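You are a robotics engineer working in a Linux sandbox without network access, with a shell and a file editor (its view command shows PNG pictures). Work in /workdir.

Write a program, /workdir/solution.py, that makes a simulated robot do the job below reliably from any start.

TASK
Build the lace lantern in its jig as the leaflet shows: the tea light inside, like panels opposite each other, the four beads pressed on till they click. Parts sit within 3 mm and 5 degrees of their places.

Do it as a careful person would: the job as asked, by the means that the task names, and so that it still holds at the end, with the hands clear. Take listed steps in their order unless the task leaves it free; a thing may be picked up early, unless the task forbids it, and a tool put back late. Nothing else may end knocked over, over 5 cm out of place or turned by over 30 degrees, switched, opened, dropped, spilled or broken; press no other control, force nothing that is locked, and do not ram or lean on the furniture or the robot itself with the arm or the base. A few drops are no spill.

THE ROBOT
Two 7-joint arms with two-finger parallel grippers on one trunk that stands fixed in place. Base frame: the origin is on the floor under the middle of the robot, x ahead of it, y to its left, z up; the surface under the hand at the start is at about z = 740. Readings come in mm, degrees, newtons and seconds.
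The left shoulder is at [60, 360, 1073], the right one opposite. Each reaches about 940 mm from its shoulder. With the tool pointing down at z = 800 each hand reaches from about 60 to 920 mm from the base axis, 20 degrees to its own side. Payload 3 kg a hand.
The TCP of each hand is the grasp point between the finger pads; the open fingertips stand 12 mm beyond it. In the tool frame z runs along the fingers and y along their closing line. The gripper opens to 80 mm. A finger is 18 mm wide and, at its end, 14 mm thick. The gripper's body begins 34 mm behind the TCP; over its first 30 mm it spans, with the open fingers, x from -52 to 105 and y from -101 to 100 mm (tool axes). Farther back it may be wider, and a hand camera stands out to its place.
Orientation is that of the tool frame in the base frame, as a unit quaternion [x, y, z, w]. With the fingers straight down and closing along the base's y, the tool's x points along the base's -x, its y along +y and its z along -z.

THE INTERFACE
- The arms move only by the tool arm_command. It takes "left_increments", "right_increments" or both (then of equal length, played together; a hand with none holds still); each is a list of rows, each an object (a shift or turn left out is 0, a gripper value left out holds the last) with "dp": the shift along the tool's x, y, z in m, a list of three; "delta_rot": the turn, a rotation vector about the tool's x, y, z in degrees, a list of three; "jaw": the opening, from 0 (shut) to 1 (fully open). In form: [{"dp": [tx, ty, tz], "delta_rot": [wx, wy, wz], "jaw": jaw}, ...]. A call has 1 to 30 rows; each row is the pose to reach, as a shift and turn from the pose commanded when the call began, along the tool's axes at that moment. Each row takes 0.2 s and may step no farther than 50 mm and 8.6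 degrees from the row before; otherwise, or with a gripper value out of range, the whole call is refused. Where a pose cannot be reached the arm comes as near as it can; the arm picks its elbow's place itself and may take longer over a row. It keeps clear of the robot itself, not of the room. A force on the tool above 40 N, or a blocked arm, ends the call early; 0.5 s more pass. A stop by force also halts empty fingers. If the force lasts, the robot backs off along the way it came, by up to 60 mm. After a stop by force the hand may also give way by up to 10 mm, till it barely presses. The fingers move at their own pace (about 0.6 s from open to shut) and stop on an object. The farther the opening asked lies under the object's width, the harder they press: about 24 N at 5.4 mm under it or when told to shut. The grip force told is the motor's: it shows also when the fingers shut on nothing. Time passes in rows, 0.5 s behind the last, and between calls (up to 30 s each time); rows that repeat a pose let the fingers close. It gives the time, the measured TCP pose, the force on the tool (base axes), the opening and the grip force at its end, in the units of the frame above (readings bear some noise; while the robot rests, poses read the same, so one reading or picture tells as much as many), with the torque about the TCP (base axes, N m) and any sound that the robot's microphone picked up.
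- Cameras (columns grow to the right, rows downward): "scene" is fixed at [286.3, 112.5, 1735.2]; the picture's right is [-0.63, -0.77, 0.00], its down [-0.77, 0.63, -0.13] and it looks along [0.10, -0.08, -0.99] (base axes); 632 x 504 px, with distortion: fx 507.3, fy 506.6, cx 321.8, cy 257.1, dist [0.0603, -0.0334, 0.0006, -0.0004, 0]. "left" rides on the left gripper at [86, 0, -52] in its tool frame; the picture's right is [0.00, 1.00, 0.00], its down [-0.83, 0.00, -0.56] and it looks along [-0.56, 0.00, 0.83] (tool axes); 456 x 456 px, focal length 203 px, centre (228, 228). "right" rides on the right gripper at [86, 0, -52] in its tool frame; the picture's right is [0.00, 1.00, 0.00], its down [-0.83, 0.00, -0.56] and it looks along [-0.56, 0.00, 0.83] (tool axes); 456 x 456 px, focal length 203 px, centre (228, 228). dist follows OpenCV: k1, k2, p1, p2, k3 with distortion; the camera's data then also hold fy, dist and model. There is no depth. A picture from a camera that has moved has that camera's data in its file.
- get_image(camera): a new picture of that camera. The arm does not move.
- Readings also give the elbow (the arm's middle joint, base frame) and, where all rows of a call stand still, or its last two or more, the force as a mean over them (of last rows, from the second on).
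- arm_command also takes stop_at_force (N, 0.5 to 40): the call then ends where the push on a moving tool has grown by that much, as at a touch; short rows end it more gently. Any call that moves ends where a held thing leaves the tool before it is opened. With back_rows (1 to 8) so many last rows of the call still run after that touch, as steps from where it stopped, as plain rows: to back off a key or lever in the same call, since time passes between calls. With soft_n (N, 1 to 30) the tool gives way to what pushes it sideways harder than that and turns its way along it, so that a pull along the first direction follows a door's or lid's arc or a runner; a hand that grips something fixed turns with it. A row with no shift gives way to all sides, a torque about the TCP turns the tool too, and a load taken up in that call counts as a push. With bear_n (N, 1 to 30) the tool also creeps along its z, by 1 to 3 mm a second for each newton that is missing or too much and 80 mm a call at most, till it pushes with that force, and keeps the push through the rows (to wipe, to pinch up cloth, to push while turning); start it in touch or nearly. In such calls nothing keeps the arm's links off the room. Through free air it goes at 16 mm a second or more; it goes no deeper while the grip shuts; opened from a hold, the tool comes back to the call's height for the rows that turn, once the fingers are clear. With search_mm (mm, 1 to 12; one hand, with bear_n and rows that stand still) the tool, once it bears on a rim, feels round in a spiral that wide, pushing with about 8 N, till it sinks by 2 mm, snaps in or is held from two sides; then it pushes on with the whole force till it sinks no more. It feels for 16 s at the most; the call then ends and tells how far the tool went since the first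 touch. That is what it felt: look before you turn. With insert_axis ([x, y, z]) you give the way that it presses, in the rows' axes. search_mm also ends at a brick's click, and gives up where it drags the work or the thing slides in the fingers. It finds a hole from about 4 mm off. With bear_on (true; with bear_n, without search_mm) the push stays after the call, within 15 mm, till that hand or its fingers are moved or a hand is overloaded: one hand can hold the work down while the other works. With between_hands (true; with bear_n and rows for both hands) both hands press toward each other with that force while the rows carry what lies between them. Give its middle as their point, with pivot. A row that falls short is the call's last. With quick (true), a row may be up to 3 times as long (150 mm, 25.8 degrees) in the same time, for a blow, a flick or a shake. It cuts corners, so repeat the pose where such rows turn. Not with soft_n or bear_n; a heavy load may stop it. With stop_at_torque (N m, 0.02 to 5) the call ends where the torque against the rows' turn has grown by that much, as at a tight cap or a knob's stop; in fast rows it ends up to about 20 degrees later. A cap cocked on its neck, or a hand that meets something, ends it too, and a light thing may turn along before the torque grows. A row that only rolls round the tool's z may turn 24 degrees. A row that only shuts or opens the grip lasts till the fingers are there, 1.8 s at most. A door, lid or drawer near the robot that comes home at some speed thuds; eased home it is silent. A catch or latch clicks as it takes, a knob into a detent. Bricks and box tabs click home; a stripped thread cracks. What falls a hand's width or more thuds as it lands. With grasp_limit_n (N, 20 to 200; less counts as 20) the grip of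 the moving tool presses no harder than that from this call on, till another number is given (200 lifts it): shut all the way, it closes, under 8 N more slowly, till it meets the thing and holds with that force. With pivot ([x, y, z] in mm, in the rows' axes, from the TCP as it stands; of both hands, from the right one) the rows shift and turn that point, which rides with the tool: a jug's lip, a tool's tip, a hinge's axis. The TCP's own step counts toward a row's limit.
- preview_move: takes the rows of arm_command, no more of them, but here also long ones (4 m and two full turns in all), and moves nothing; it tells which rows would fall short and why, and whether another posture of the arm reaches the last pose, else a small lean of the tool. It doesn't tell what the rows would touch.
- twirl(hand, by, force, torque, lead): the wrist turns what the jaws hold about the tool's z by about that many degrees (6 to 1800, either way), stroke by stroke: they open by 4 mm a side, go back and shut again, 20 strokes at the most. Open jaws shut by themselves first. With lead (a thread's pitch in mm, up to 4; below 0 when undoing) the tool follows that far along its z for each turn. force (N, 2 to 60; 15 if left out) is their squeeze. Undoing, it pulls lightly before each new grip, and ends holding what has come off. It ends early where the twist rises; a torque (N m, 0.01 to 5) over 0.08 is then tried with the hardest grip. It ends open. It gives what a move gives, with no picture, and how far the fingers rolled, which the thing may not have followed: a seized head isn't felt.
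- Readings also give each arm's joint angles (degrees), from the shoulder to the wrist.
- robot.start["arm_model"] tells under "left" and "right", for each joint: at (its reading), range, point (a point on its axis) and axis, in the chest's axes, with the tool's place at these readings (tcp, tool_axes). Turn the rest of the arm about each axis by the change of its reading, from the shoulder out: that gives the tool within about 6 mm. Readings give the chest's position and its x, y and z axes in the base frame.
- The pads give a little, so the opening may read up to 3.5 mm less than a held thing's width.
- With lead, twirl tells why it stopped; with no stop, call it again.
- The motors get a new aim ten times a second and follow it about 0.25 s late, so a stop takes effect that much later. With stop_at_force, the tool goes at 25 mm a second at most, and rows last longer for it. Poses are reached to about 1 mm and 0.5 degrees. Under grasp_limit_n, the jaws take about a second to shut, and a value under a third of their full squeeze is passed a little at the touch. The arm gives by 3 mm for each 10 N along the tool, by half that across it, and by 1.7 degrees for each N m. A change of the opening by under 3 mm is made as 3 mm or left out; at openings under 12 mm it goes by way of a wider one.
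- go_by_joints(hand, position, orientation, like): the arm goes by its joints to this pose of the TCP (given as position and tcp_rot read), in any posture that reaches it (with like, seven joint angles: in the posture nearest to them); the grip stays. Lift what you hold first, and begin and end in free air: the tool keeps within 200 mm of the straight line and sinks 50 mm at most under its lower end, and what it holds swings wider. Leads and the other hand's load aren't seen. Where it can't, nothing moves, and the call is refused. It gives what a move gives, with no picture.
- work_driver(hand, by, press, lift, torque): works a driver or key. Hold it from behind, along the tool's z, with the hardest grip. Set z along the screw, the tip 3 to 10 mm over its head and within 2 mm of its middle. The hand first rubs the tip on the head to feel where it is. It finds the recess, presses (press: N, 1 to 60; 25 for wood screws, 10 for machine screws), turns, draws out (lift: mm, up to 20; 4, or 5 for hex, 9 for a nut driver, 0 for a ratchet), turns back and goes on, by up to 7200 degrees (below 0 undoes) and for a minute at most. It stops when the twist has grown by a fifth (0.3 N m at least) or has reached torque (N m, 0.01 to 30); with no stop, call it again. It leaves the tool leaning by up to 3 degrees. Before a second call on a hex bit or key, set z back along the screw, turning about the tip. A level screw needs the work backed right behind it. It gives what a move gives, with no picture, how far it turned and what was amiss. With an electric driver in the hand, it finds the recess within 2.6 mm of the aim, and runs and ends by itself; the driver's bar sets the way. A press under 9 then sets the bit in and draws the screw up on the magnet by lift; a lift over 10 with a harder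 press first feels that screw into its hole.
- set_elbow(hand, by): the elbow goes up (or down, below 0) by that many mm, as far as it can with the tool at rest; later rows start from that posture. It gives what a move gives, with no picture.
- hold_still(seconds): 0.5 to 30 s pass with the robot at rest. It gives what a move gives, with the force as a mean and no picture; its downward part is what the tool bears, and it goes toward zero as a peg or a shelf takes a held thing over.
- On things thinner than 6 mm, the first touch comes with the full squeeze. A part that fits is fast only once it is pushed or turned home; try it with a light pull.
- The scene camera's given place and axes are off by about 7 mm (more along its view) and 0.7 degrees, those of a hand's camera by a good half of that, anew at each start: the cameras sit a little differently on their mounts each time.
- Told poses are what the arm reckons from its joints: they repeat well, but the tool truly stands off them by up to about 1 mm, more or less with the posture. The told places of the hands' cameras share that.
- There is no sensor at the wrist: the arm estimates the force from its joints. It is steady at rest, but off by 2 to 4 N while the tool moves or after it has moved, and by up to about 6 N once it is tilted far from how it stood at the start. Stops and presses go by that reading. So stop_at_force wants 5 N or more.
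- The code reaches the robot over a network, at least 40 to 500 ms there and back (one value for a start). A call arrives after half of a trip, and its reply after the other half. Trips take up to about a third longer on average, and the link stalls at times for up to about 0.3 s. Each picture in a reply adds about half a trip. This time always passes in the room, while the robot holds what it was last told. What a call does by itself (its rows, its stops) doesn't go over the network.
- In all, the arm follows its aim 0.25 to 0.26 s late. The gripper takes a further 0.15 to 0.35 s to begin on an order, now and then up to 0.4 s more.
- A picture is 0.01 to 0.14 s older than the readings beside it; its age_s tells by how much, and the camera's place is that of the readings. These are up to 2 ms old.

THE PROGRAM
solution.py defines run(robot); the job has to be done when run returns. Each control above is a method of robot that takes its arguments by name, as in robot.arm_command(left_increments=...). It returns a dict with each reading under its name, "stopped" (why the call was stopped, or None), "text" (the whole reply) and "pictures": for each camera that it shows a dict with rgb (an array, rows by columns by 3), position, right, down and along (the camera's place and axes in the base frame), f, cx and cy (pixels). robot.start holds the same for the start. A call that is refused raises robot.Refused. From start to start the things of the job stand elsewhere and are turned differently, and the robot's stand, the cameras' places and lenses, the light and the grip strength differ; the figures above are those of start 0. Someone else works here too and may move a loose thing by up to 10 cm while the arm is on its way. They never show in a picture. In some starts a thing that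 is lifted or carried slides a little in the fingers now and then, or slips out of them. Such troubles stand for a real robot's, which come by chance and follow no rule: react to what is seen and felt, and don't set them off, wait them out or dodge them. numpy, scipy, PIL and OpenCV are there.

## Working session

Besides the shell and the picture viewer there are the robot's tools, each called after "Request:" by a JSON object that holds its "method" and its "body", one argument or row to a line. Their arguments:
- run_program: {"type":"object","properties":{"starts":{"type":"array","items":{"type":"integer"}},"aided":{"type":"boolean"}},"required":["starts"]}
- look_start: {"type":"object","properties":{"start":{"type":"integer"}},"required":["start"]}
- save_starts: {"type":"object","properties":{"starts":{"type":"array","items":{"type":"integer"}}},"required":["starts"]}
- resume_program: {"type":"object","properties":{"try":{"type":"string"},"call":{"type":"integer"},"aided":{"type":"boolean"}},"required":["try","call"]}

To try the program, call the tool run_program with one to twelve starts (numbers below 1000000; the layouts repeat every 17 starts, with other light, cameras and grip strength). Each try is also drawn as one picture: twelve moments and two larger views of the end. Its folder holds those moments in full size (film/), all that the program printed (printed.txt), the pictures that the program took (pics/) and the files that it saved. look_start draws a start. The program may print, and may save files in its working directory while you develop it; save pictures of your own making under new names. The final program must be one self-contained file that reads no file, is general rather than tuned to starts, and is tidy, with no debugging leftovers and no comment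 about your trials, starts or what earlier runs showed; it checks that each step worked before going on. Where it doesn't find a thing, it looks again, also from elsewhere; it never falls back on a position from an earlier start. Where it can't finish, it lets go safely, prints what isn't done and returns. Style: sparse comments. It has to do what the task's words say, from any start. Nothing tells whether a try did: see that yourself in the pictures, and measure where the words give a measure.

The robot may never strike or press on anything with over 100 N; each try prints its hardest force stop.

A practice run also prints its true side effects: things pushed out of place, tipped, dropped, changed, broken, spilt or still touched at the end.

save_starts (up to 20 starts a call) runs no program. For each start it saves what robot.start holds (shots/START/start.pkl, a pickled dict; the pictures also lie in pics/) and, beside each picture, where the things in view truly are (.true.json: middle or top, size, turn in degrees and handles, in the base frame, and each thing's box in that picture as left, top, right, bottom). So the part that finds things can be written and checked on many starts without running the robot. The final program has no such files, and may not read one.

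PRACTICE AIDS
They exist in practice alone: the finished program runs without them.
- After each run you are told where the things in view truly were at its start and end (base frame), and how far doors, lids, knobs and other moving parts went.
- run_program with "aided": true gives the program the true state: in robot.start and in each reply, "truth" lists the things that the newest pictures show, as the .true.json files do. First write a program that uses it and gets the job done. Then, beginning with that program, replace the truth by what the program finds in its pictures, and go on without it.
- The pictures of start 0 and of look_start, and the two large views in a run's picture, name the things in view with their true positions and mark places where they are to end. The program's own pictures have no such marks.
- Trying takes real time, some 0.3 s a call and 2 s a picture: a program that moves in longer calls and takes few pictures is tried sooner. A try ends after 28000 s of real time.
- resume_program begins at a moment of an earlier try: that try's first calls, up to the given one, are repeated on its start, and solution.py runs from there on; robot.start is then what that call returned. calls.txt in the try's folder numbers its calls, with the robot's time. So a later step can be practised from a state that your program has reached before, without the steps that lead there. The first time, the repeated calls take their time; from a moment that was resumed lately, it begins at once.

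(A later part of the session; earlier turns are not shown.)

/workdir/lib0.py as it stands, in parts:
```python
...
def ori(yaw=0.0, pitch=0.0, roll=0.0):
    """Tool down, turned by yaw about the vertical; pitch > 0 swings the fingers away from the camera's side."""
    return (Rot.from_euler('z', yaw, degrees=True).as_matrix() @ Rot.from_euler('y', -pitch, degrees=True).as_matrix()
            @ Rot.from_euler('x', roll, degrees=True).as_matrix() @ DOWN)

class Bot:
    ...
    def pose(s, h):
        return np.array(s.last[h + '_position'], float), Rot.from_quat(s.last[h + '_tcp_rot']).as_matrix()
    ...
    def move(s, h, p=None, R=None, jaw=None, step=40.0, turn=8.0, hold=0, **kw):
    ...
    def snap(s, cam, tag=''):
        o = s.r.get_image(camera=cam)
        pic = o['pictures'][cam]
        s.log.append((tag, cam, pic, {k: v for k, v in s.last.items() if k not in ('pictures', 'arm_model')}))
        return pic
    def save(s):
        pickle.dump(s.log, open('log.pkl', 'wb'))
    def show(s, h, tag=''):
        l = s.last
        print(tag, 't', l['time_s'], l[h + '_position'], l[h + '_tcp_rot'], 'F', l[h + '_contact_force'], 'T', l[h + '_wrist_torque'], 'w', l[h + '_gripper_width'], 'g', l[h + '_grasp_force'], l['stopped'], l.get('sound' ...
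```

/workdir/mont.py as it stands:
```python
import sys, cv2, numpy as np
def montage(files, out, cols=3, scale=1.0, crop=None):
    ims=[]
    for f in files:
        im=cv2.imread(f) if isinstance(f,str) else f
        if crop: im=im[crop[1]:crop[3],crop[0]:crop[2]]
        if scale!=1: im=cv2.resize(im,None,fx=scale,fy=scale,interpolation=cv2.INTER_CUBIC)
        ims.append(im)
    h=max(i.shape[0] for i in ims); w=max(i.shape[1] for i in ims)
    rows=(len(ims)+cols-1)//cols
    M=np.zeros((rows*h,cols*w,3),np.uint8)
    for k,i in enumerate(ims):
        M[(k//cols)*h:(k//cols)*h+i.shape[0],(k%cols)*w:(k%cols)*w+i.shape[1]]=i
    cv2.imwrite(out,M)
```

Request:
{"method": "run_program", "body": {
  "starts": [0],
  "aided": true
}}

```text
start 0: the program ran to its end; ended at 19 s after 21 calls; force stops 0; side effects: none; picture: runs/002_start0/film.png
truly, at the start (base frame, mm): lantern post middle [564.0, 115.0, 813.0], turned -90.0 degrees; lantern post middle [564.0, 175.0, 813.0], turned -90.0 degrees; lantern post middle [504.0, 115.0, 813.0], turned -90.0 degrees; lantern post middle [504.0, 175.0, 813.0], turned -90.0 degrees; pink lace panel middle [579.0, -175.0, 796.0], turned -90.0 degrees; pink lace panel middle [475.0, -175.0, 796.0], turned -90.0 degrees; teal lace panel middle [527.0, -175.0, 796.0], turned -90.0 degrees; teal lace panel middle [423.0, -175.0, 796.0], turned -90.0 degrees; battery tea light middle [388.0, -24.0, 767.0], turned 102.0 degrees; lantern top frame middle [394.0, 215.0, 760.0], turned -90.0 degrees; lantern roof middle [548.0, -306.0, 771.0], turned 118.0 degrees; pearl end bead middle [623.0, 61.0, 749.0], turned 47.0 degrees; pearl end bead middle [455.0, 134.0, 757.0], turned -22.0 degrees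; pearl end bead middle [342.0, 110.0, 757.0], turned -60.0 degrees; pearl end bead middle [337.0, -244.0, 757.0], turned 175.0 degrees; lantern leaflet middle [781.0, -99.0, 873.0], turned -93.0 degrees
truly, at the end (base frame, mm): lantern post middle [564.0, 115.0, 813.0], turned -90.0 degrees; lantern post middle [564.0, 175.0, 813.0], turned -90.0 degrees; lantern post middle [504.0, 115.0, 813.0], turned -90.0 degrees; lantern post middle [504.0, 175.0, 813.0], turned -90.0 degrees; pink lace panel middle [579.0, -175.0, 796.0], turned -90.0 degrees; pink lace panel middle [475.0, -175.0, 796.0], turned -90.0 degrees; teal lace panel middle [527.0, -175.0, 796.0], turned -90.0 degrees; teal lace panel middle [423.0, -175.0, 796.0], turned -90.0 degrees; battery tea light middle [388.0, -24.0, 767.0], turned 102.0 degrees; lantern top frame middle [394.0, 215.0, 760.0], turned -90.0 degrees; lantern roof middle [548.0, -306.0, 771.0], turned 118.0 degrees; pearl end bead middle [623.0, 61.0, 749.0], turned 47.0 degrees; pearl end bead middle [455.0, 134.0, 757.0], turned -22.0 degrees; pearl end bead middle [342.0, 110.0, 757.0], turned -60.0 degrees; pearl end bead middle [337.0, -244.0, 757.0], turned 175.0 degrees; lantern leaflet middle [781.0, -99.0, 873.0], turned -93.0 degrees
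time_s: 1.2
left_position: [512.8, 290.0, 1050.9]
left_tcp_rot: [-0.001, 1.0, 0.0, 0.0]
left_contact_force: [0.1, 0.1, 0.0]
left_wrist_torque: [0.08, -0.06, 0.02]
left_gripper_width: 79.9
left_grasp_force: 0.1
left_joint angles: [3.7, -14.1, 4.9, 137.3, 1.4, 56.7, 7.7]
left_elbow: [63.0, 352.8, 1399.9]
right_position: [600.1, -99.3, 1020.3]
right_tcp_rot: [0.001, 0.985, -0.001, 0.174]
right_contact_force: [-1.2, -0.1, -1.2]
right_wrist_torque: [-0.05, -0.21, -0.05]
right_gripper_width: 79.9
right_grasp_force: 0.1
right_joint angles: [19.1, 5.1, 7.8, 125.7, -18.1, 32.6, 40.7]
right_elbow: [159.9, -313.9, 1380.0]
right joints allow a turn about the tool's z of: [80.0, -250.0]
chest position: [0.3, -0.0, 1073.0]
chest axes: [[1.0, 0.0, 0.0], [0.0, 1.0, 0.0001], [0.0, -0.0001, 1.0]]
['stopped', 'text', 'time_s', 'left_position', 'left_tcp_rot', 'left_contact_force', 'left_wrist_torque', 'left_gripper_width', 'left_grasp_force', 'left_joint angles', 'left_elbow', 'right_position', 'right_tcp_rot', 'right_contact_force', 'right_wrist_torque', 'right_gripper_width', 'right_grasp_force', 'right_joint angles', 'right_elbow', "right joints allow a turn about the tool's z of", 'chest position', 'chest axes', 'truth', 'pictures'] []
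 t 3.3 [751.5, 50.6, 984.4] [0.0, 0.954, -0.001, 0.298] F [-0.8, 0.2, -1.6] T [0.04, 0.1, -0.09] w 79.9 g 0.1 None None
 t 4.7 [748.5, -50.0, 985.4] [0.001, 0.953, 0.003, 0.302] F [-0.6, 1.5, -1.7] T [-0.16, -0.2, 0.1] w 79.9 g 0.2 None None
 t 6.8 [742.9, -149.7, 985.0] [0.0, 0.954, -0.001, 0.3] F [-0.2, 0.5, -1.6] T [0.08, -0.03, 0.02] w 79.9 g 0.0 None None
 t 8.3 [737.1, -249.6, 985.1] [-0.001, 0.953, 0.0, 0.302] F [-0.2, 1.3, -2.2] T [0.03, 0.22, -0.06] w 79.9 g 0.1 None None
 t 12.4 [697.9, 48.0, 905.8] [0.001, 0.954, 0.0, 0.301] F [0.1, -0.3, -1.0] T [-0.08, 0.07, 0.06] w 79.9 g 0.1 None None
 t 14.5 [692.2, -48.4, 904.6] [0.001, 0.954, 0.001, 0.301] F [0.4, 0.7, -2.0] T [-0.13, -0.09, -0.07] w 79.9 g 0.1 None None
 t 15.8 [686.7, -149.8, 905.5] [-0.002, 0.954, 0.0, 0.301] F [-0.4, 0.6, -1.5] T [-0.16, -0.09, -0.04] w 79.9 g 0.0 None None
 t 17.2 [682.6, -250.1, 904.9] [-0.002, 0.954, 0.0, 0.3] F [-0.4, 0.2, -1.6] T [0.09, -0.07, 0.12] w 79.9 g 0.1 None None
taken ['stopped', 'text', 'taken', 'truth', 'pictures']
```

```bash
cd /workdir && ls -R runs/002_start0 | head -70; cat runs/002_start0/calls.txt | head -8; python3 -c "
from mont import *
import glob
f=sorted(glob.glob('runs/002_start0/pics/*right.png'))
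print(f)
ims=[cv2.rotate(cv2.imread(x),cv2.ROTATE_180) for x in f[-8:]]
montage(ims,'v/a.png',4)
"
```

```text
runs/002_start0:
calls.txt
film
film.png
log.pkl
pics
printed.txt
solution.py

runs/002_start0/film:
00_0s.png
01_0s.png
02_7s.png
03_7s.png
04_12s.png
05_12s.png
06_19s.png
07_19s.png
08_19s.png
09_19s.png
10_19s.png
11_19s.png

runs/002_start0/pics:
000_left.json
000_left.png
000_right.json
000_right.png
000_scene.json
000_scene.png
002_right.json
002_right.png
004_right.json
004_right.png
006_right.json
006_right.png
009_right.json
009_right.png
011_right.json
011_right.png
015_right.json
015_right.png
017_right.json
017_right.png
019_right.json
019_right.png
021_right.json
021_right.png
024_scene.json
024_scene.png
1 1.2 s arm_command
2 1.3 s get_image
3 3.3 s arm_command
4 3.4 s get_image
5 4.7 s arm_command
6 4.8 s get_image
7 6.8 s arm_command
8 6.9 s get_image
['runs/002_start0/pics/000_right.png', 'runs/002_start0/pics/002_right.png', 'runs/002_start0/pics/004_right.png', 'runs/002_start0/pics/006_right.png', 'runs/002_start0/pics/009_right.png', 'runs/002_start0/pics/011_right.png', 'runs/002_start0/pics/015_right.png', 'runs/002_start0/pics/017_right.png', 'runs/002_start0/pics/019_right.png', 'runs/002_start0/pics/021_right.png']
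```

View /workdir/v/a.png

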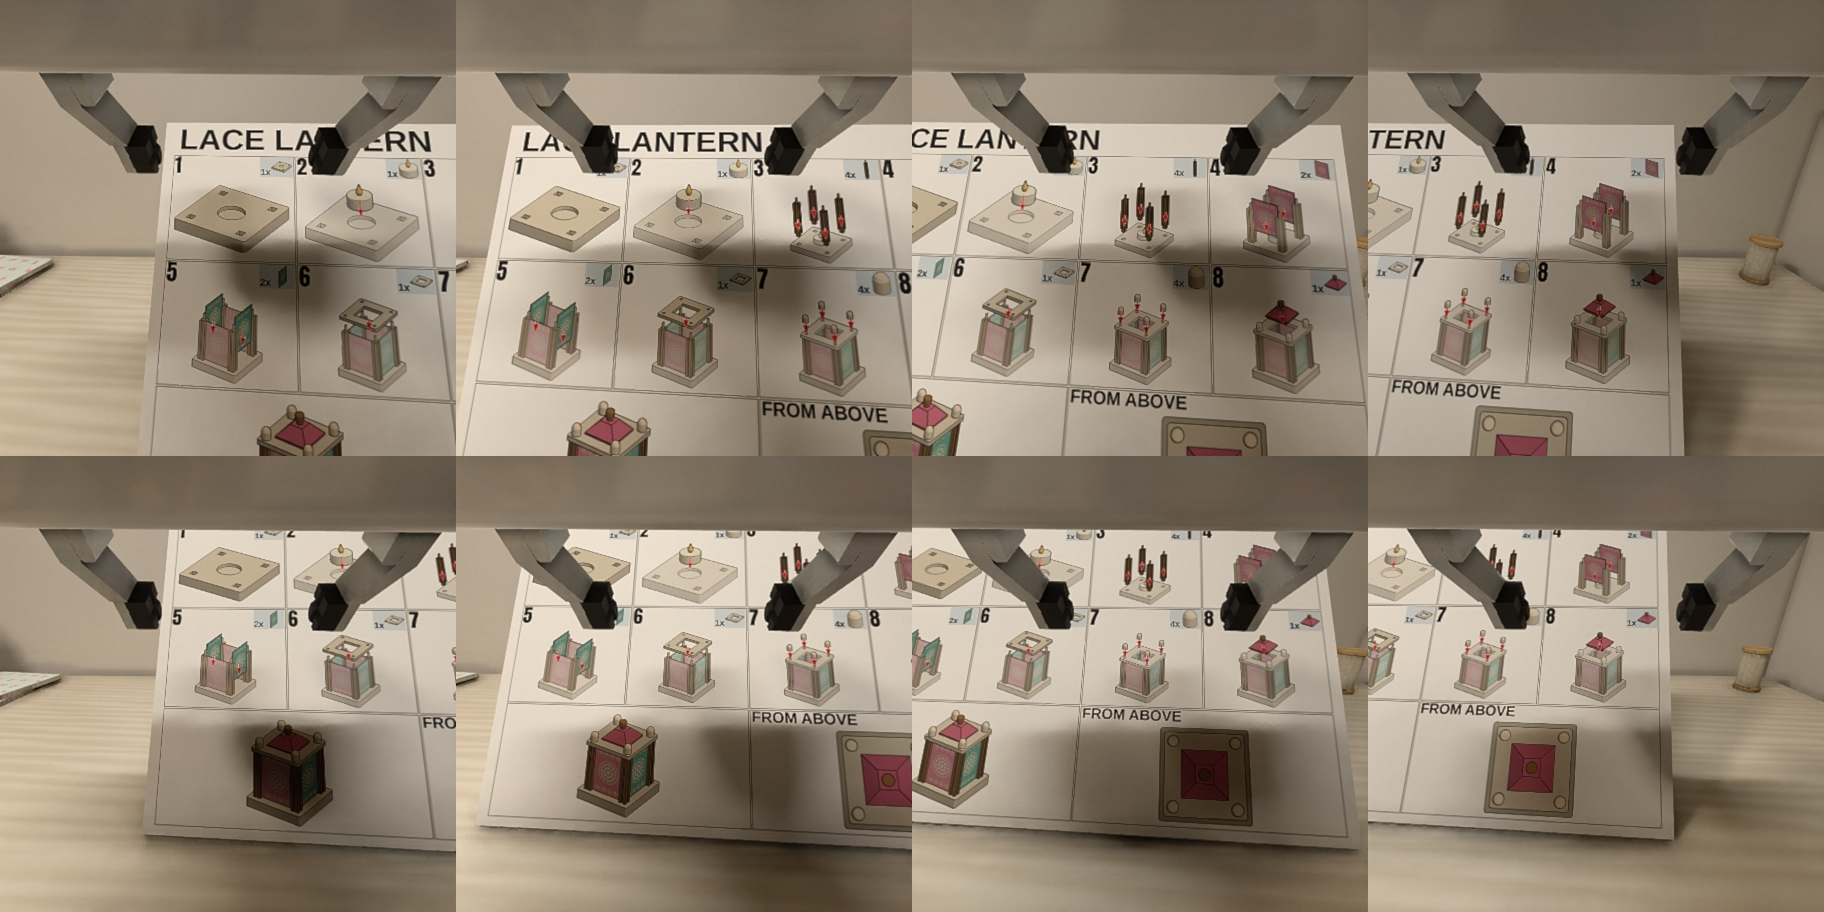

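```bash
cd /workdir && python3 -c "
from mont import *
r=lambda n: cv2.rotate(cv2.imread(f'runs/002_start0/pics/{n}_right.png'),cv2.ROTATE_180)
a=r('006')[150:400,30:456]; b=r('009')[150:400,30:456]; c=r('017')[250:400,30:456]
cv2.imwrite('v/a.png',cv2.resize(np.vstack([b,c]),None,fx=3.5,fy=3.5,interpolation=cv2.INTER_LANCZOS4))
"
```

```text
(no output)
```

View /workdir/v/a.png

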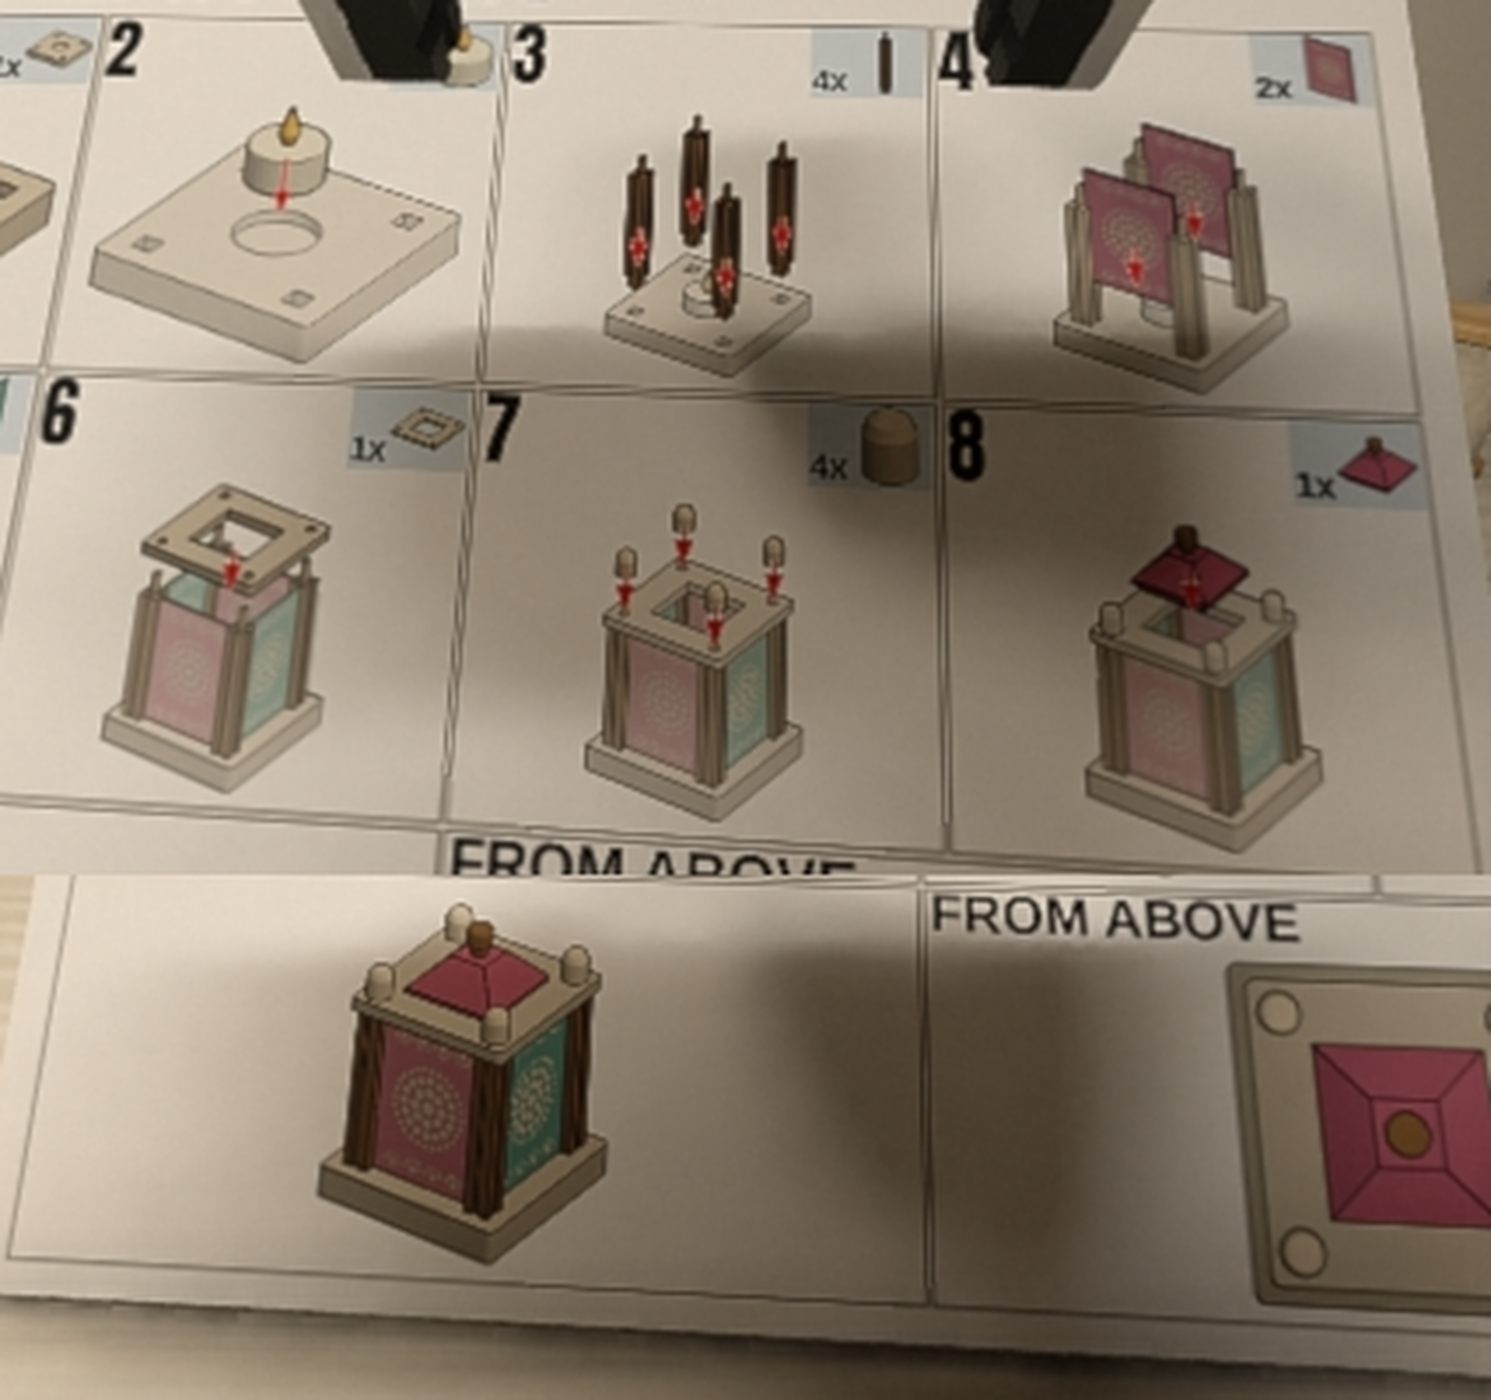

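```bash
cd /workdir && python3 -c "
import json
print([x for x in json.load(open('shots/1/pics/000_scene.true.json'))['things'] if 'base' in x['name']])
"
cat lib0.py > solution.py && cat >> solution.py <<'E'

CAMP = np.array([86., 0, -52]); 
def view(b, h, target, dist, yaw, pitch, up=12, tag=''):
    R = ori(yaw, pitch)
    a = np.radians(34.2 - up)
    ray = R @ np.array([-np.sin(a), 0, np.cos(a)])
    p = np.array(target) - ray * dist - R @ CAMP
    p0, _ = b.pose(h)
    b.move(h, p, R, hold=1); b.show(h, tag)
    return b.snap(h, tag)

def run(robot):
    b = Bot(robot)
    h = 'left'
    b.move('right', [500, -350, 1050])
    b.move(h, [500, 150, 1050], ori(0, 0))
    view(b, h, [534, 145, 877], 150, 0, -20, tag='posts top')
    view(b, h, [504, 175, 877], 125, 0, -20, tag='post top')
    view(b, h, [504, 145, 870], 135, 0, 10, tag='post oblique')
    b.move(h, [400, 145, 950], ori(0, 20))
    view(b, h, [504, 145, 815], 170, 0, 40, tag='post side')
    b.move(h, [400, 215, 950], ori(0, 0))
    view(b, h, [394, 215, 764], 140, 0, -20, tag='frame top')
    view(b, h, [394, 215, 764], 160, 0, 30, up=15, tag='frame side')
    b.move(h, [340, 110, 900], ori(0, 0))
    view(b, h, [342, 110, 757], 130, 0, 25, up=15, tag='bead side')
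    b.move(h, [400, 300, 1050], ori(0, 0))
    h = 'right'
    b.move(h, [500, -50, 1000], ori(0, 0))
    view(b, h, [504, -15, 766], 170, 0, -20, tag='base top')
    view(b, h, [504, -15, 766], 160, 0, 15, tag='base oblique')
    b.move(h, [380, -24, 900], ori(0, 0))
    view(b, h, [388, -24, 767], 130, 0, 30, up=15, tag='light side')
    b.move(h, [340, -175, 920], ori(0, 20))
    view(b, h, [423, -175, 796], 150, 0, 40, tag='panel side')
    b.move(h, [400, -175, 950], ori(0, 0))
    view(b, h, [500, -175, 844], 170, 0, -20, tag='panel top')
    b.move(h, [500, -306, 950], ori(0, 0))
    view(b, h, [548, -306, 771], 140, 0, -20, tag='roof top')
    view(b, h, [548, -306, 771], 140, 0, 35, up=15, tag='roof side')
    b.move(h, [500, -306, 1000], ori(0, 0))
    b.move(h, [500, -306, 950], ori(70, 0))
    view(b, h, [475, -175, 790], 180, 80, 25, up=15, tag='panel edge')
    b.move(h, [500, -306, 1000], ori(0, 0))
    b.save()
E
```

```text
[{'name': 'lantern base', 'centre': [504.0, -15.0, 757.0], 'size': [120.0, 120.0, 18.0], 'yaw': -90.0, 'tilt': 0, 'foot_top_z': [748.0, 766.0], 'box': [252, 281, 353, 340]}]
```

Request:
{"method": "run_program", "body": {
  "starts": [0]
}}

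```text
start 0: the program ran to its end; ended at 59 s after 44 calls; force stops 0; side effects: none; picture: runs/003_start0/film.png
truly, at the start (base frame, mm): lantern post middle [564.0, 115.0, 813.0], turned -90.0 degrees; lantern post middle [564.0, 175.0, 813.0], turned -90.0 degrees; lantern post middle [504.0, 115.0, 813.0], turned -90.0 degrees; lantern post middle [504.0, 175.0, 813.0], turned -90.0 degrees; pink lace panel middle [579.0, -175.0, 796.0], turned -90.0 degrees; pink lace panel middle [475.0, -175.0, 796.0], turned -90.0 degrees; teal lace panel middle [527.0, -175.0, 796.0], turned -90.0 degrees; teal lace panel middle [423.0, -175.0, 796.0], turned -90.0 degrees; battery tea light middle [388.0, -24.0, 767.0], turned 102.0 degrees; lantern top frame middle [394.0, 215.0, 760.0], turned -90.0 degrees; lantern roof middle [548.0, -306.0, 771.0], turned 118.0 degrees; pearl end bead middle [623.0, 61.0, 749.0], turned 47.0 degrees; pearl end bead middle [455.0, 134.0, 757.0], turned -22.0 degrees; pearl end bead middle [342.0, 110.0, 757.0], turned -60.0 degrees; pearl end bead middle [337.0, -244.0, 757.0], turned 175.0 degrees; lantern leaflet middle [781.0, -99.0, 873.0], turned -93.0 degrees
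truly, at the end (base frame, mm): lantern post middle [564.0, 115.0, 813.0], turned -90.0 degrees; lantern post middle [564.0, 175.0, 813.0], turned -90.0 degrees; lantern post middle [504.0, 115.0, 813.0], turned -90.0 degrees; lantern post middle [504.0, 175.0, 813.0], turned -90.0 degrees; pink lace panel middle [579.0, -175.0, 796.0], turned -90.0 degrees; pink lace panel middle [475.0, -175.0, 796.0], turned -90.0 degrees; teal lace panel middle [527.0, -175.0, 796.0], turned -90.0 degrees; teal lace panel middle [423.0, -175.0, 796.0], turned -90.0 degrees; battery tea light middle [388.0, -24.0, 767.0], turned 102.0 degrees; lantern top frame middle [394.0, 215.0, 760.0], turned -90.0 degrees; lantern roof middle [487.0, -278.0, 771.0], turned 114.0 degrees; pearl end bead middle [623.0, 61.0, 749.0], turned 47.0 degrees; pearl end bead middle [455.0, 134.0, 757.0], turned -22.0 degrees; pearl end bead middle [342.0, 110.0, 757.0], turned -60.0 degrees; pearl end bead middle [337.0, -244.0, 757.0], turned 175.0 degrees; lantern base middle [504.0, -15.0, 757.0], turned -90.0 degrees
posts top t 4.8 [591.3, 145.1, 948.1] [0.002, 0.985, -0.001, -0.174] F [-2.0, 0.6, 0.3] T [0.04, -0.44, 0.24] w 79.9 g 0.0 None None
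post top t 6.1 [562.4, 174.9, 924.3] [0.002, 0.985, -0.001, -0.173] F [-2.2, 0.7, 0.5] T [0.0, -0.5, 0.16] w 79.9 g 0.0 None None
post oblique t 7.9 [525.8, 144.9, 947.1] [-0.003, 0.996, 0.0, 0.088] F [-1.1, 1.0, 1.3] T [0.14, 0.02, 0.11] w 79.9 g 0.0 None None
post side t 11.3 [451.6, 145.1, 909.2] [-0.001, 0.941, 0.0, 0.339] F [-0.4, -2.6, -0.2] T [0.27, 0.0, 0.12] w 79.9 g 0.0 None None
frame top t 15.3 [452.5, 214.3, 825.9] [0.0, 0.985, 0.0, -0.171] F [-2.1, -1.9, 0.7] T [0.2, -0.27, 0.17] w 79.9 g 0.0 None None
frame side t 19.5 [374.1, 215.8, 866.9] [0.0, 0.966, 0.001, 0.258] F [-1.0, -1.1, -0.7] T [0.24, -0.1, 0.07] w 79.9 g 0.0 None None
bead side t 23.5 [352.0, 109.3, 839.9] [0.0, 0.976, -0.006, 0.217] F [-1.7, -1.1, 0.0] T [0.16, -0.12, 0.27] w 79.9 g 0.2 None None
base top t 29.7 [561.0, -15.6, 857.2] [0.002, 0.985, 0.0, -0.174] F [-0.3, -0.2, 0.6] T [-0.09, -0.11, -0.09] w 79.9 g 0.0 None None
base oblique t 31.6 [503.9, -14.5, 866.5] [-0.003, 0.991, 0.001, 0.133] F [0.4, 0.7, -0.2] T [-0.27, -0.05, 0.01] w 79.9 g 0.2 None None
light side t 36.3 [390.4, -23.7, 849.8] [-0.001, 0.967, 0.0, 0.256] F [0.0, 0.5, -2.1] T [-0.1, -0.2, 0.16] w 79.9 g 0.0 None None
panel side t 40.0 [389.7, -175.5, 880.7] [0.004, 0.94, -0.001, 0.34] F [-1.1, 0.6, -1.7] T [-0.07, -0.09, 0.03] w 79.9 g 0.1 None None
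panel top t 43.7 [557.3, -174.0, 935.8] [-0.003, 0.985, 0.001, -0.175] F [1.6, 1.1, 0.6] T [-0.08, 0.16, -0.08] w 79.9 g 0.0 None None
roof top t 46.8 [606.2, -306.1, 832.4] [0.0, 0.985, -0.002, -0.174] F [1.6, -0.5, 0.1] T [-0.2, -0.02, 0.07] w 79.9 g 0.1 None None
roof side t 49.3 [534.5, -306.3, 859.3] [-0.001, 0.954, 0.001, 0.301] F [-0.2, 0.1, -2.5] T [-0.13, 0.0, 0.1] w 79.9 g 0.1 None None
panel edge t 55.8 [470.6, -200.1, 908.2] [-0.626, 0.749, 0.139, 0.167] F [-0.6, -0.7, 1.2] T [-0.29, 0.13, -0.03] w 79.9 g 0.1 None None
```

```bash
cd /workdir && cat > vl.py <<'E'
import pickle, cv2, numpy as np, sys
from mont import montage
def load(run): return pickle.load(open(f'runs/{run}/log.pkl','rb'))
def bgr(pic): return np.ascontiguousarray(pic['rgb'][...,::-1])
def show(run, idx=None, out='v/a.png', cols=3, scale=1.4, crop=None, rot=True):
    L=load(run); ims=[]
    for i,(tag,cam,pic,st) in enumerate(L):
        if idx is not None and i not in idx: continue
        im=bgr(pic)
        if rot and cam!='scene': im=cv2.rotate(im,cv2.ROTATE_180)
        if crop: im=im[crop[1]:crop[3],crop[0]:crop[2]]
        im=cv2.resize(im,None,fx=scale,fy=scale,interpolation=cv2.INTER_CUBIC)
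        cv2.putText(im,f'{i} {tag}',(5,18),0,0.55,(0,255,255),1)
        ims.append(im)
    montage(ims,out,cols)
E
python3 -c "
from vl import *
show('003_start0',range(0,6),'v/a.png',3,1.6,(30,70,426,456))
show('003_start0',range(6,15),'v/b.png',3,1.6,(30,140,426,456))
"
```

```text
(no output)
```

View /workdir/v/a.png

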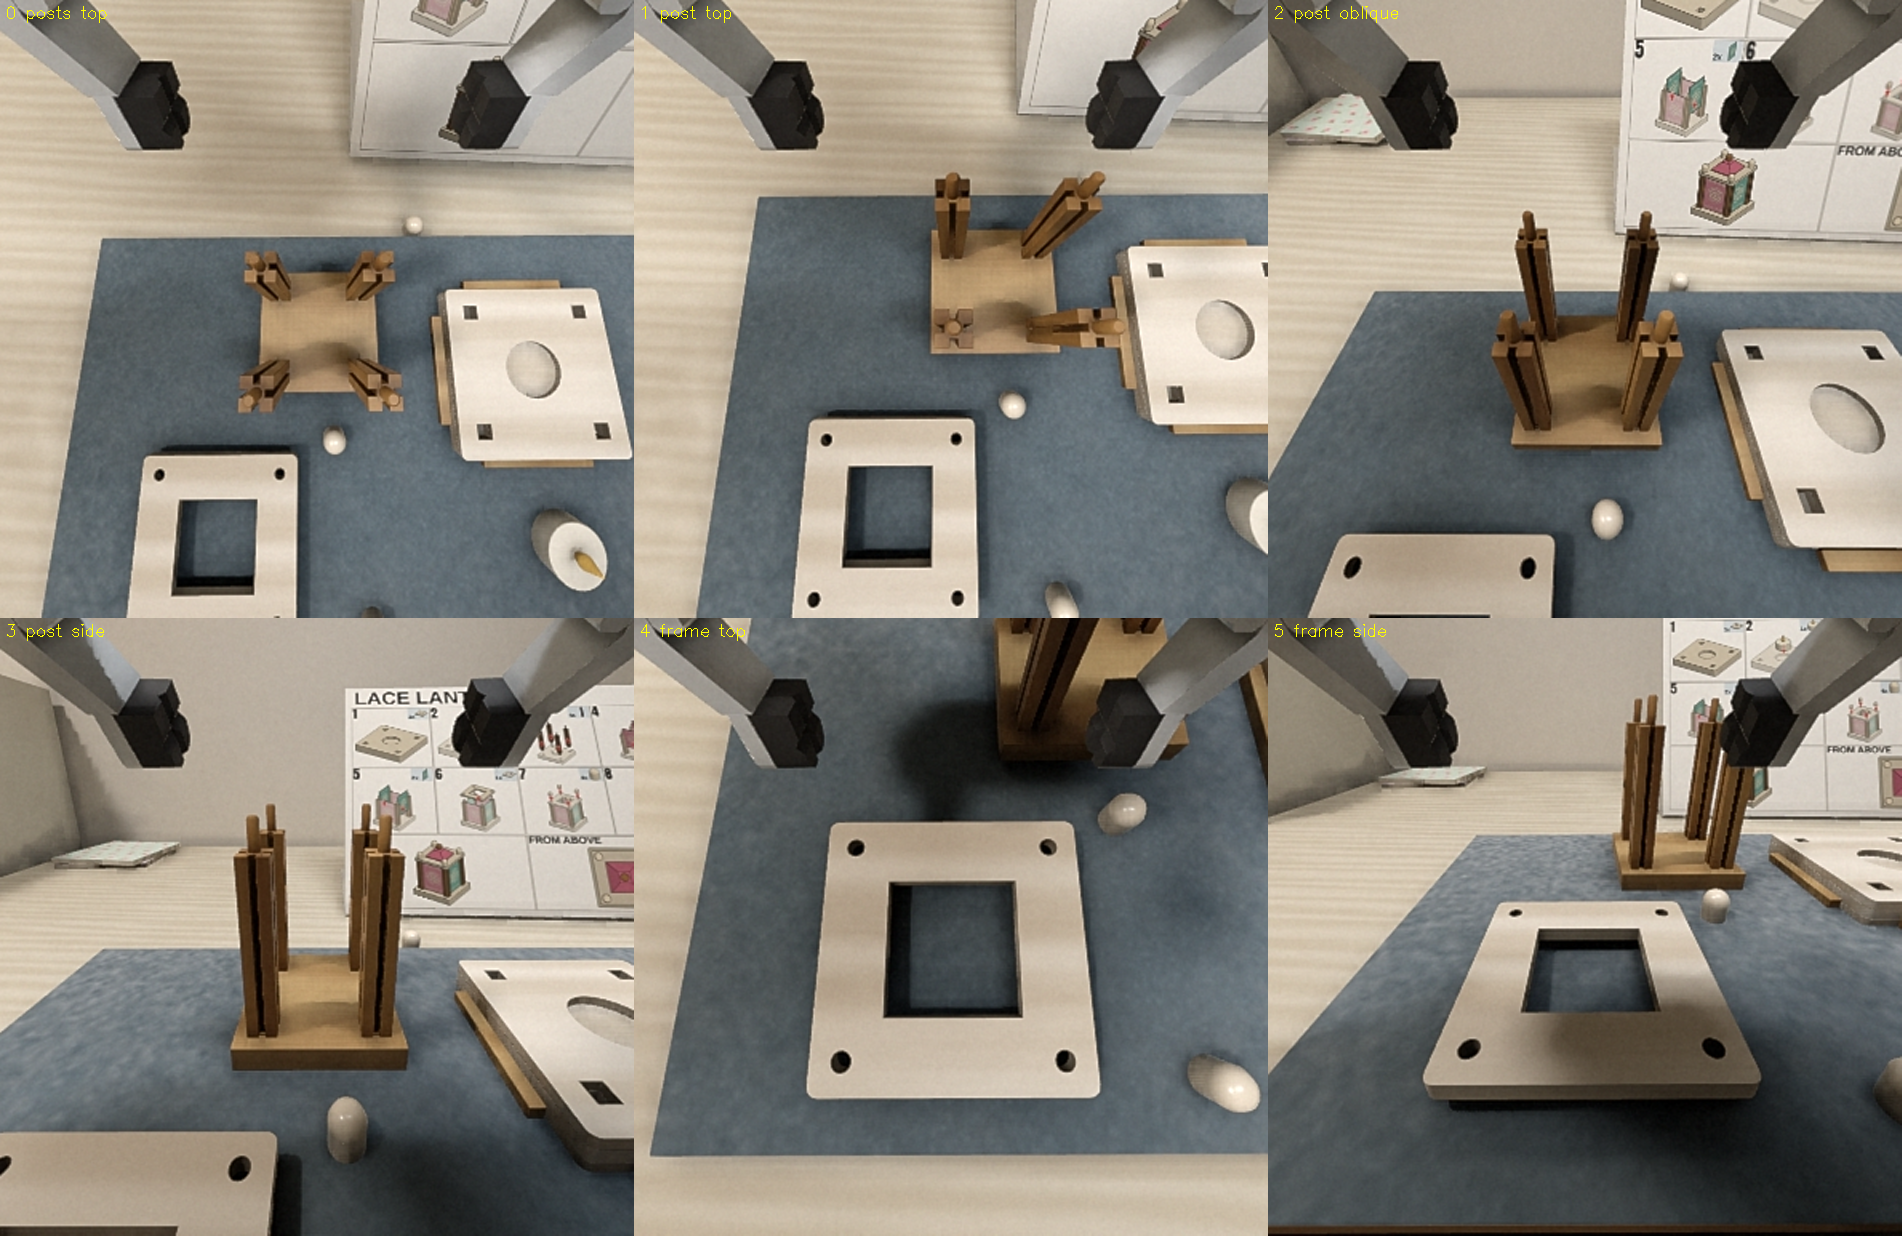

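View /workdir/v/b.png

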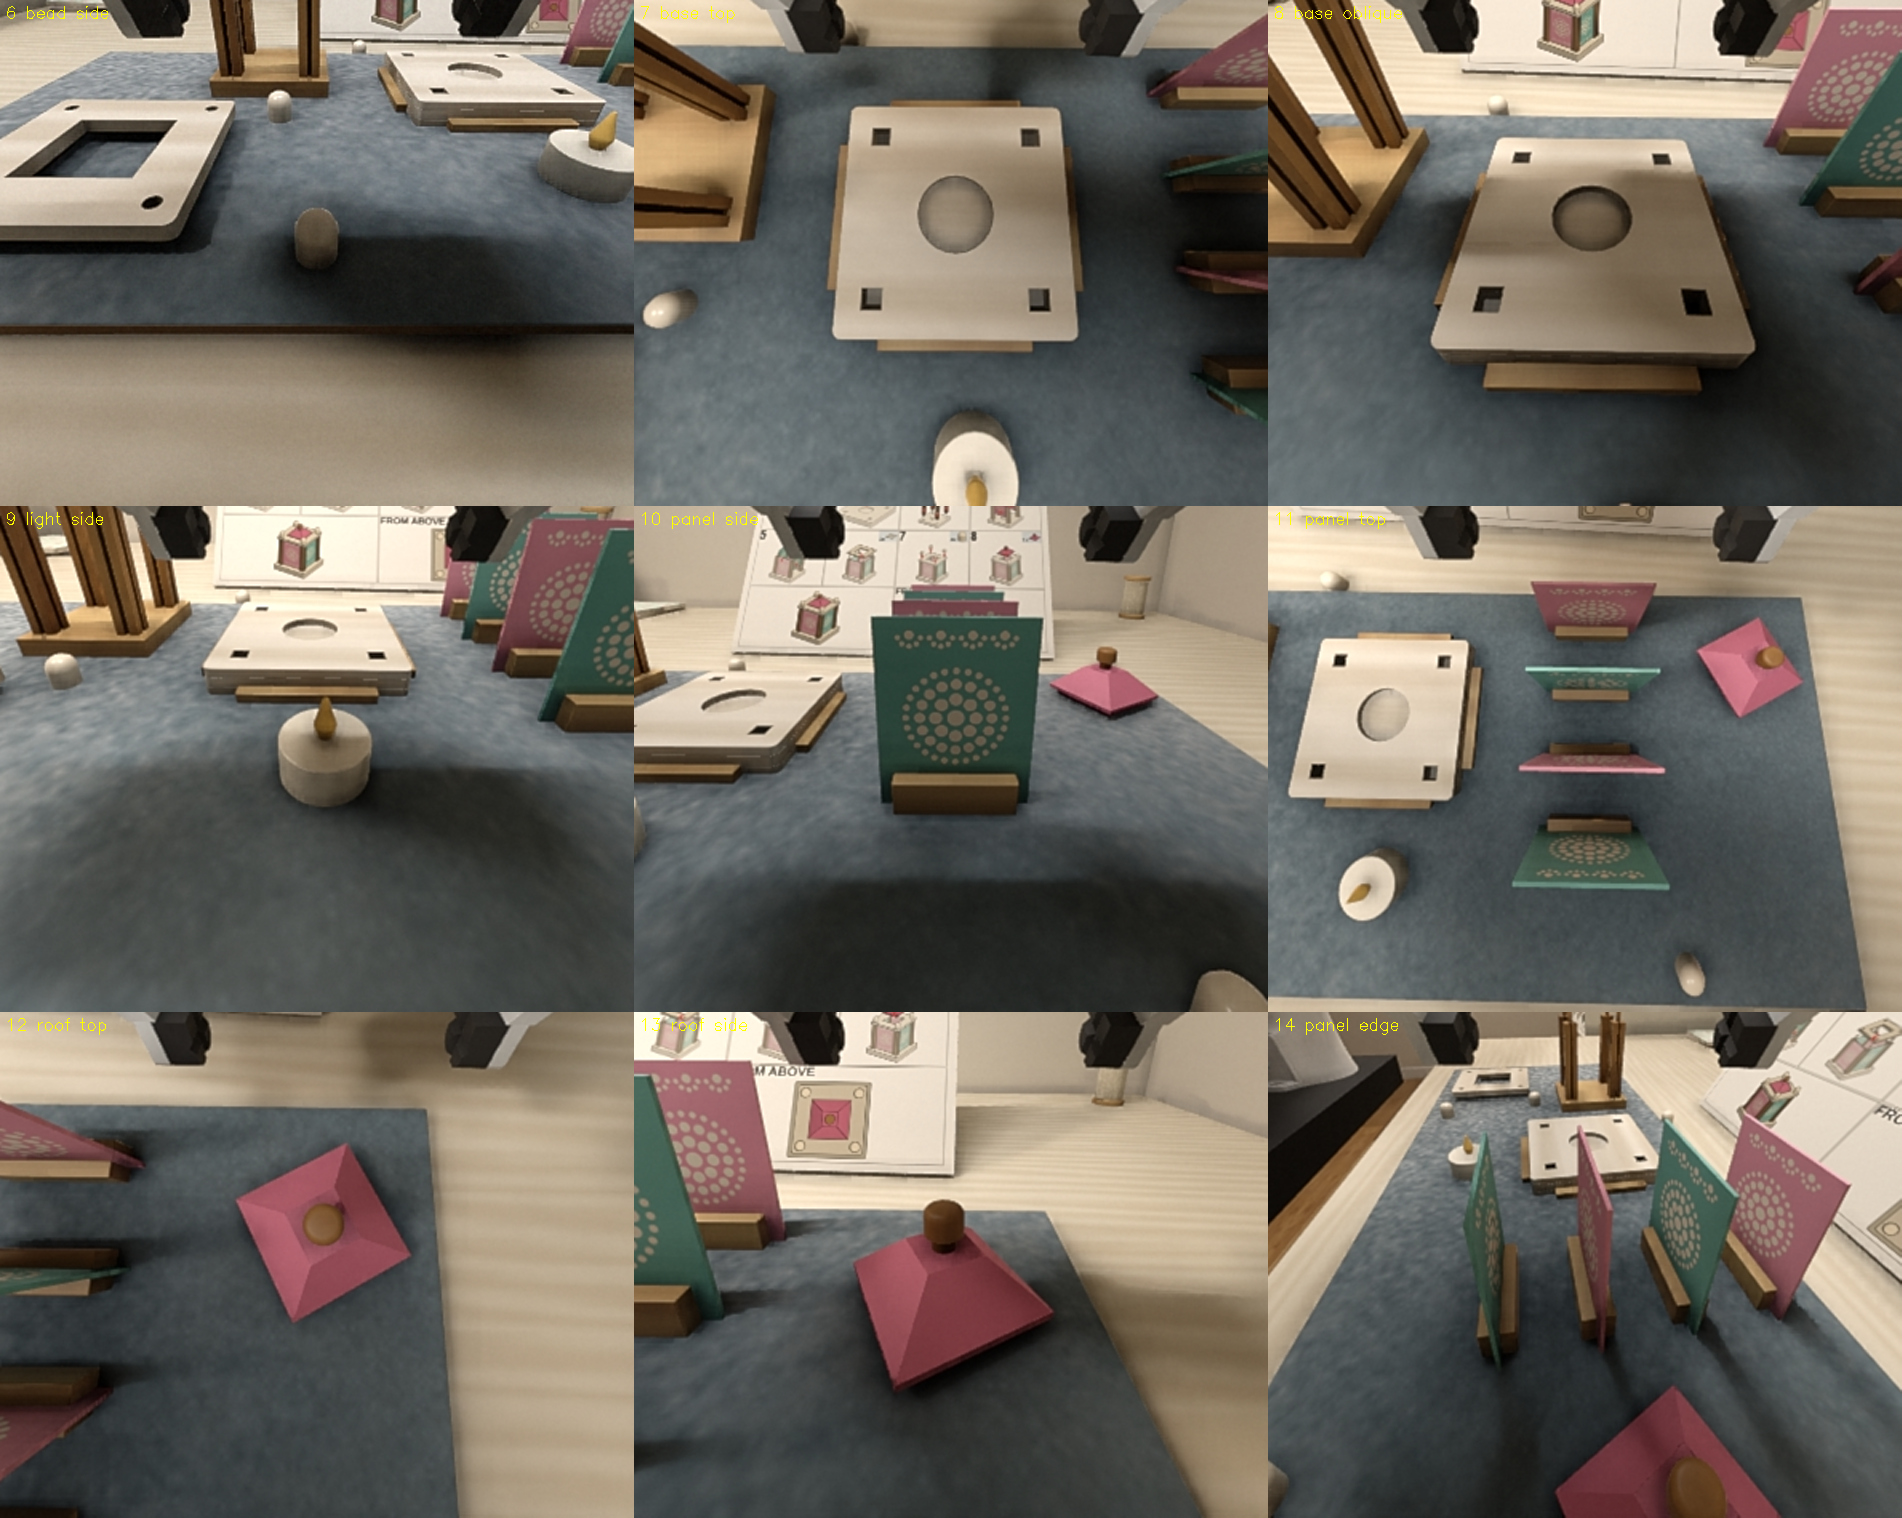

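```bash
cd /workdir && cat >> vl.py <<'E'
def proj(pic,P):
    d=np.asarray(P,float)-pic['position']
    z=d@pic['along']
    return np.stack([pic['cx']+pic['f']*(d@pic['right'])/z, pic['cy']+pic['f']*(d@pic['down'])/z],-1)
def rect(pic,o,u,v,half,s=6,grid=10,gain=1.0):
    o,u,v=map(lambda a:np.array(a,float),(o,u,v))
    hu,hv=half if hasattr(half,'__len__') else (half,half)
    a=np.arange(-hu*s,hu*s+1)/s; b=np.arange(-hv*s,hv*s+1)/s
    P=o+a[None,:,None]*u+b[:,None,None]*v
    uv=proj(pic,P).astype(np.float32)-0.5
    im=cv2.remap(bgr(pic),uv[...,0],uv[...,1],cv2.INTER_CUBIC)
    im=np.clip(im*gain,0,255).astype(np.uint8)
    if grid:
        ov=im.copy()
        for g in np.arange(-(hu//grid)*grid,hu+1,grid): cv2.line(ov,(int((g+hu)*s),0),(int((g+hu)*s),im.shape[0]),(0,255,0) if g else (0,0,255),1)
        for g in np.arange(-(hv//grid)*grid,hv+1,grid): cv2.line(ov,(0,int((g+hv)*s)),(im.shape[1],int((g+hv)*s)),(0,255,0) if g else (0,0,255),1)
        im=cv2.addWeighted(im,0.7,ov,0.3,0)
    return im
E
python3 -c "
from vl import *
L=load('003_start0')
for l in L[:2]+L[7:9]: print({k:v for k,v in l[2].items() if k!='rgb'})
ims=[rect(L[7][2],[504,-15,766],[0,-1,0],[-1,0,0],70,5),rect(L[4][2],[394,215,764],[0,-1,0],[-1,0,0],70,5),
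rect(L[1][2],[504,175,861],[0,-1,0],[-1,0,0],14,25,2),rect(L[3][2],[496,175,813],[0,-1,0],[0,0,-1],70,5,gain=1.5)]
montage(ims,'v/a.png',2)
"
```

```text
{'position': array([ 526.3,  146.8, 1026.2]), 'right': array([ 0.0057,  1.    , -0.0019]), 'down': array([ 0.9693, -0.005 ,  0.246 ]), 'along': array([ 0.246 , -0.0032, -0.9693]), 'f': 203.4, 'cx': 228.0, 'cy': 228.0, 'age_s': 0.115}
{'position': array([ 497.2,  176.2, 1002. ]), 'right': array([ 0.0054,  1.    , -0.0023]), 'down': array([ 0.969 , -0.0047,  0.2469]), 'along': array([ 0.2469, -0.0036, -0.969 ]), 'f': 203.4, 'cx': 228.0, 'cy': 228.0, 'age_s': 0.098}
{'position': array([497.3, -16. , 936.4]), 'right': array([6.e-03, 1.e+00, 9.e-04]), 'down': array([ 0.9692, -0.006 ,  0.2463]), 'along': array([ 2.463e-01, -6.000e-04, -9.692e-01]), 'f': 203.4, 'cx': 228.0, 'cy': 228.0, 'age_s': 0.089}
{'position': array([406.5, -15.7, 894.5]), 'right': array([-0.0036,  1.    ,  0.0015]), 'down': array([0.6497, 0.0011, 0.7602]), 'along': array([ 0.7602,  0.0037, -0.6497]), 'f': 203.4, 'cx': 228.0, 'cy': 228.0, 'age_s': 0.106}
```

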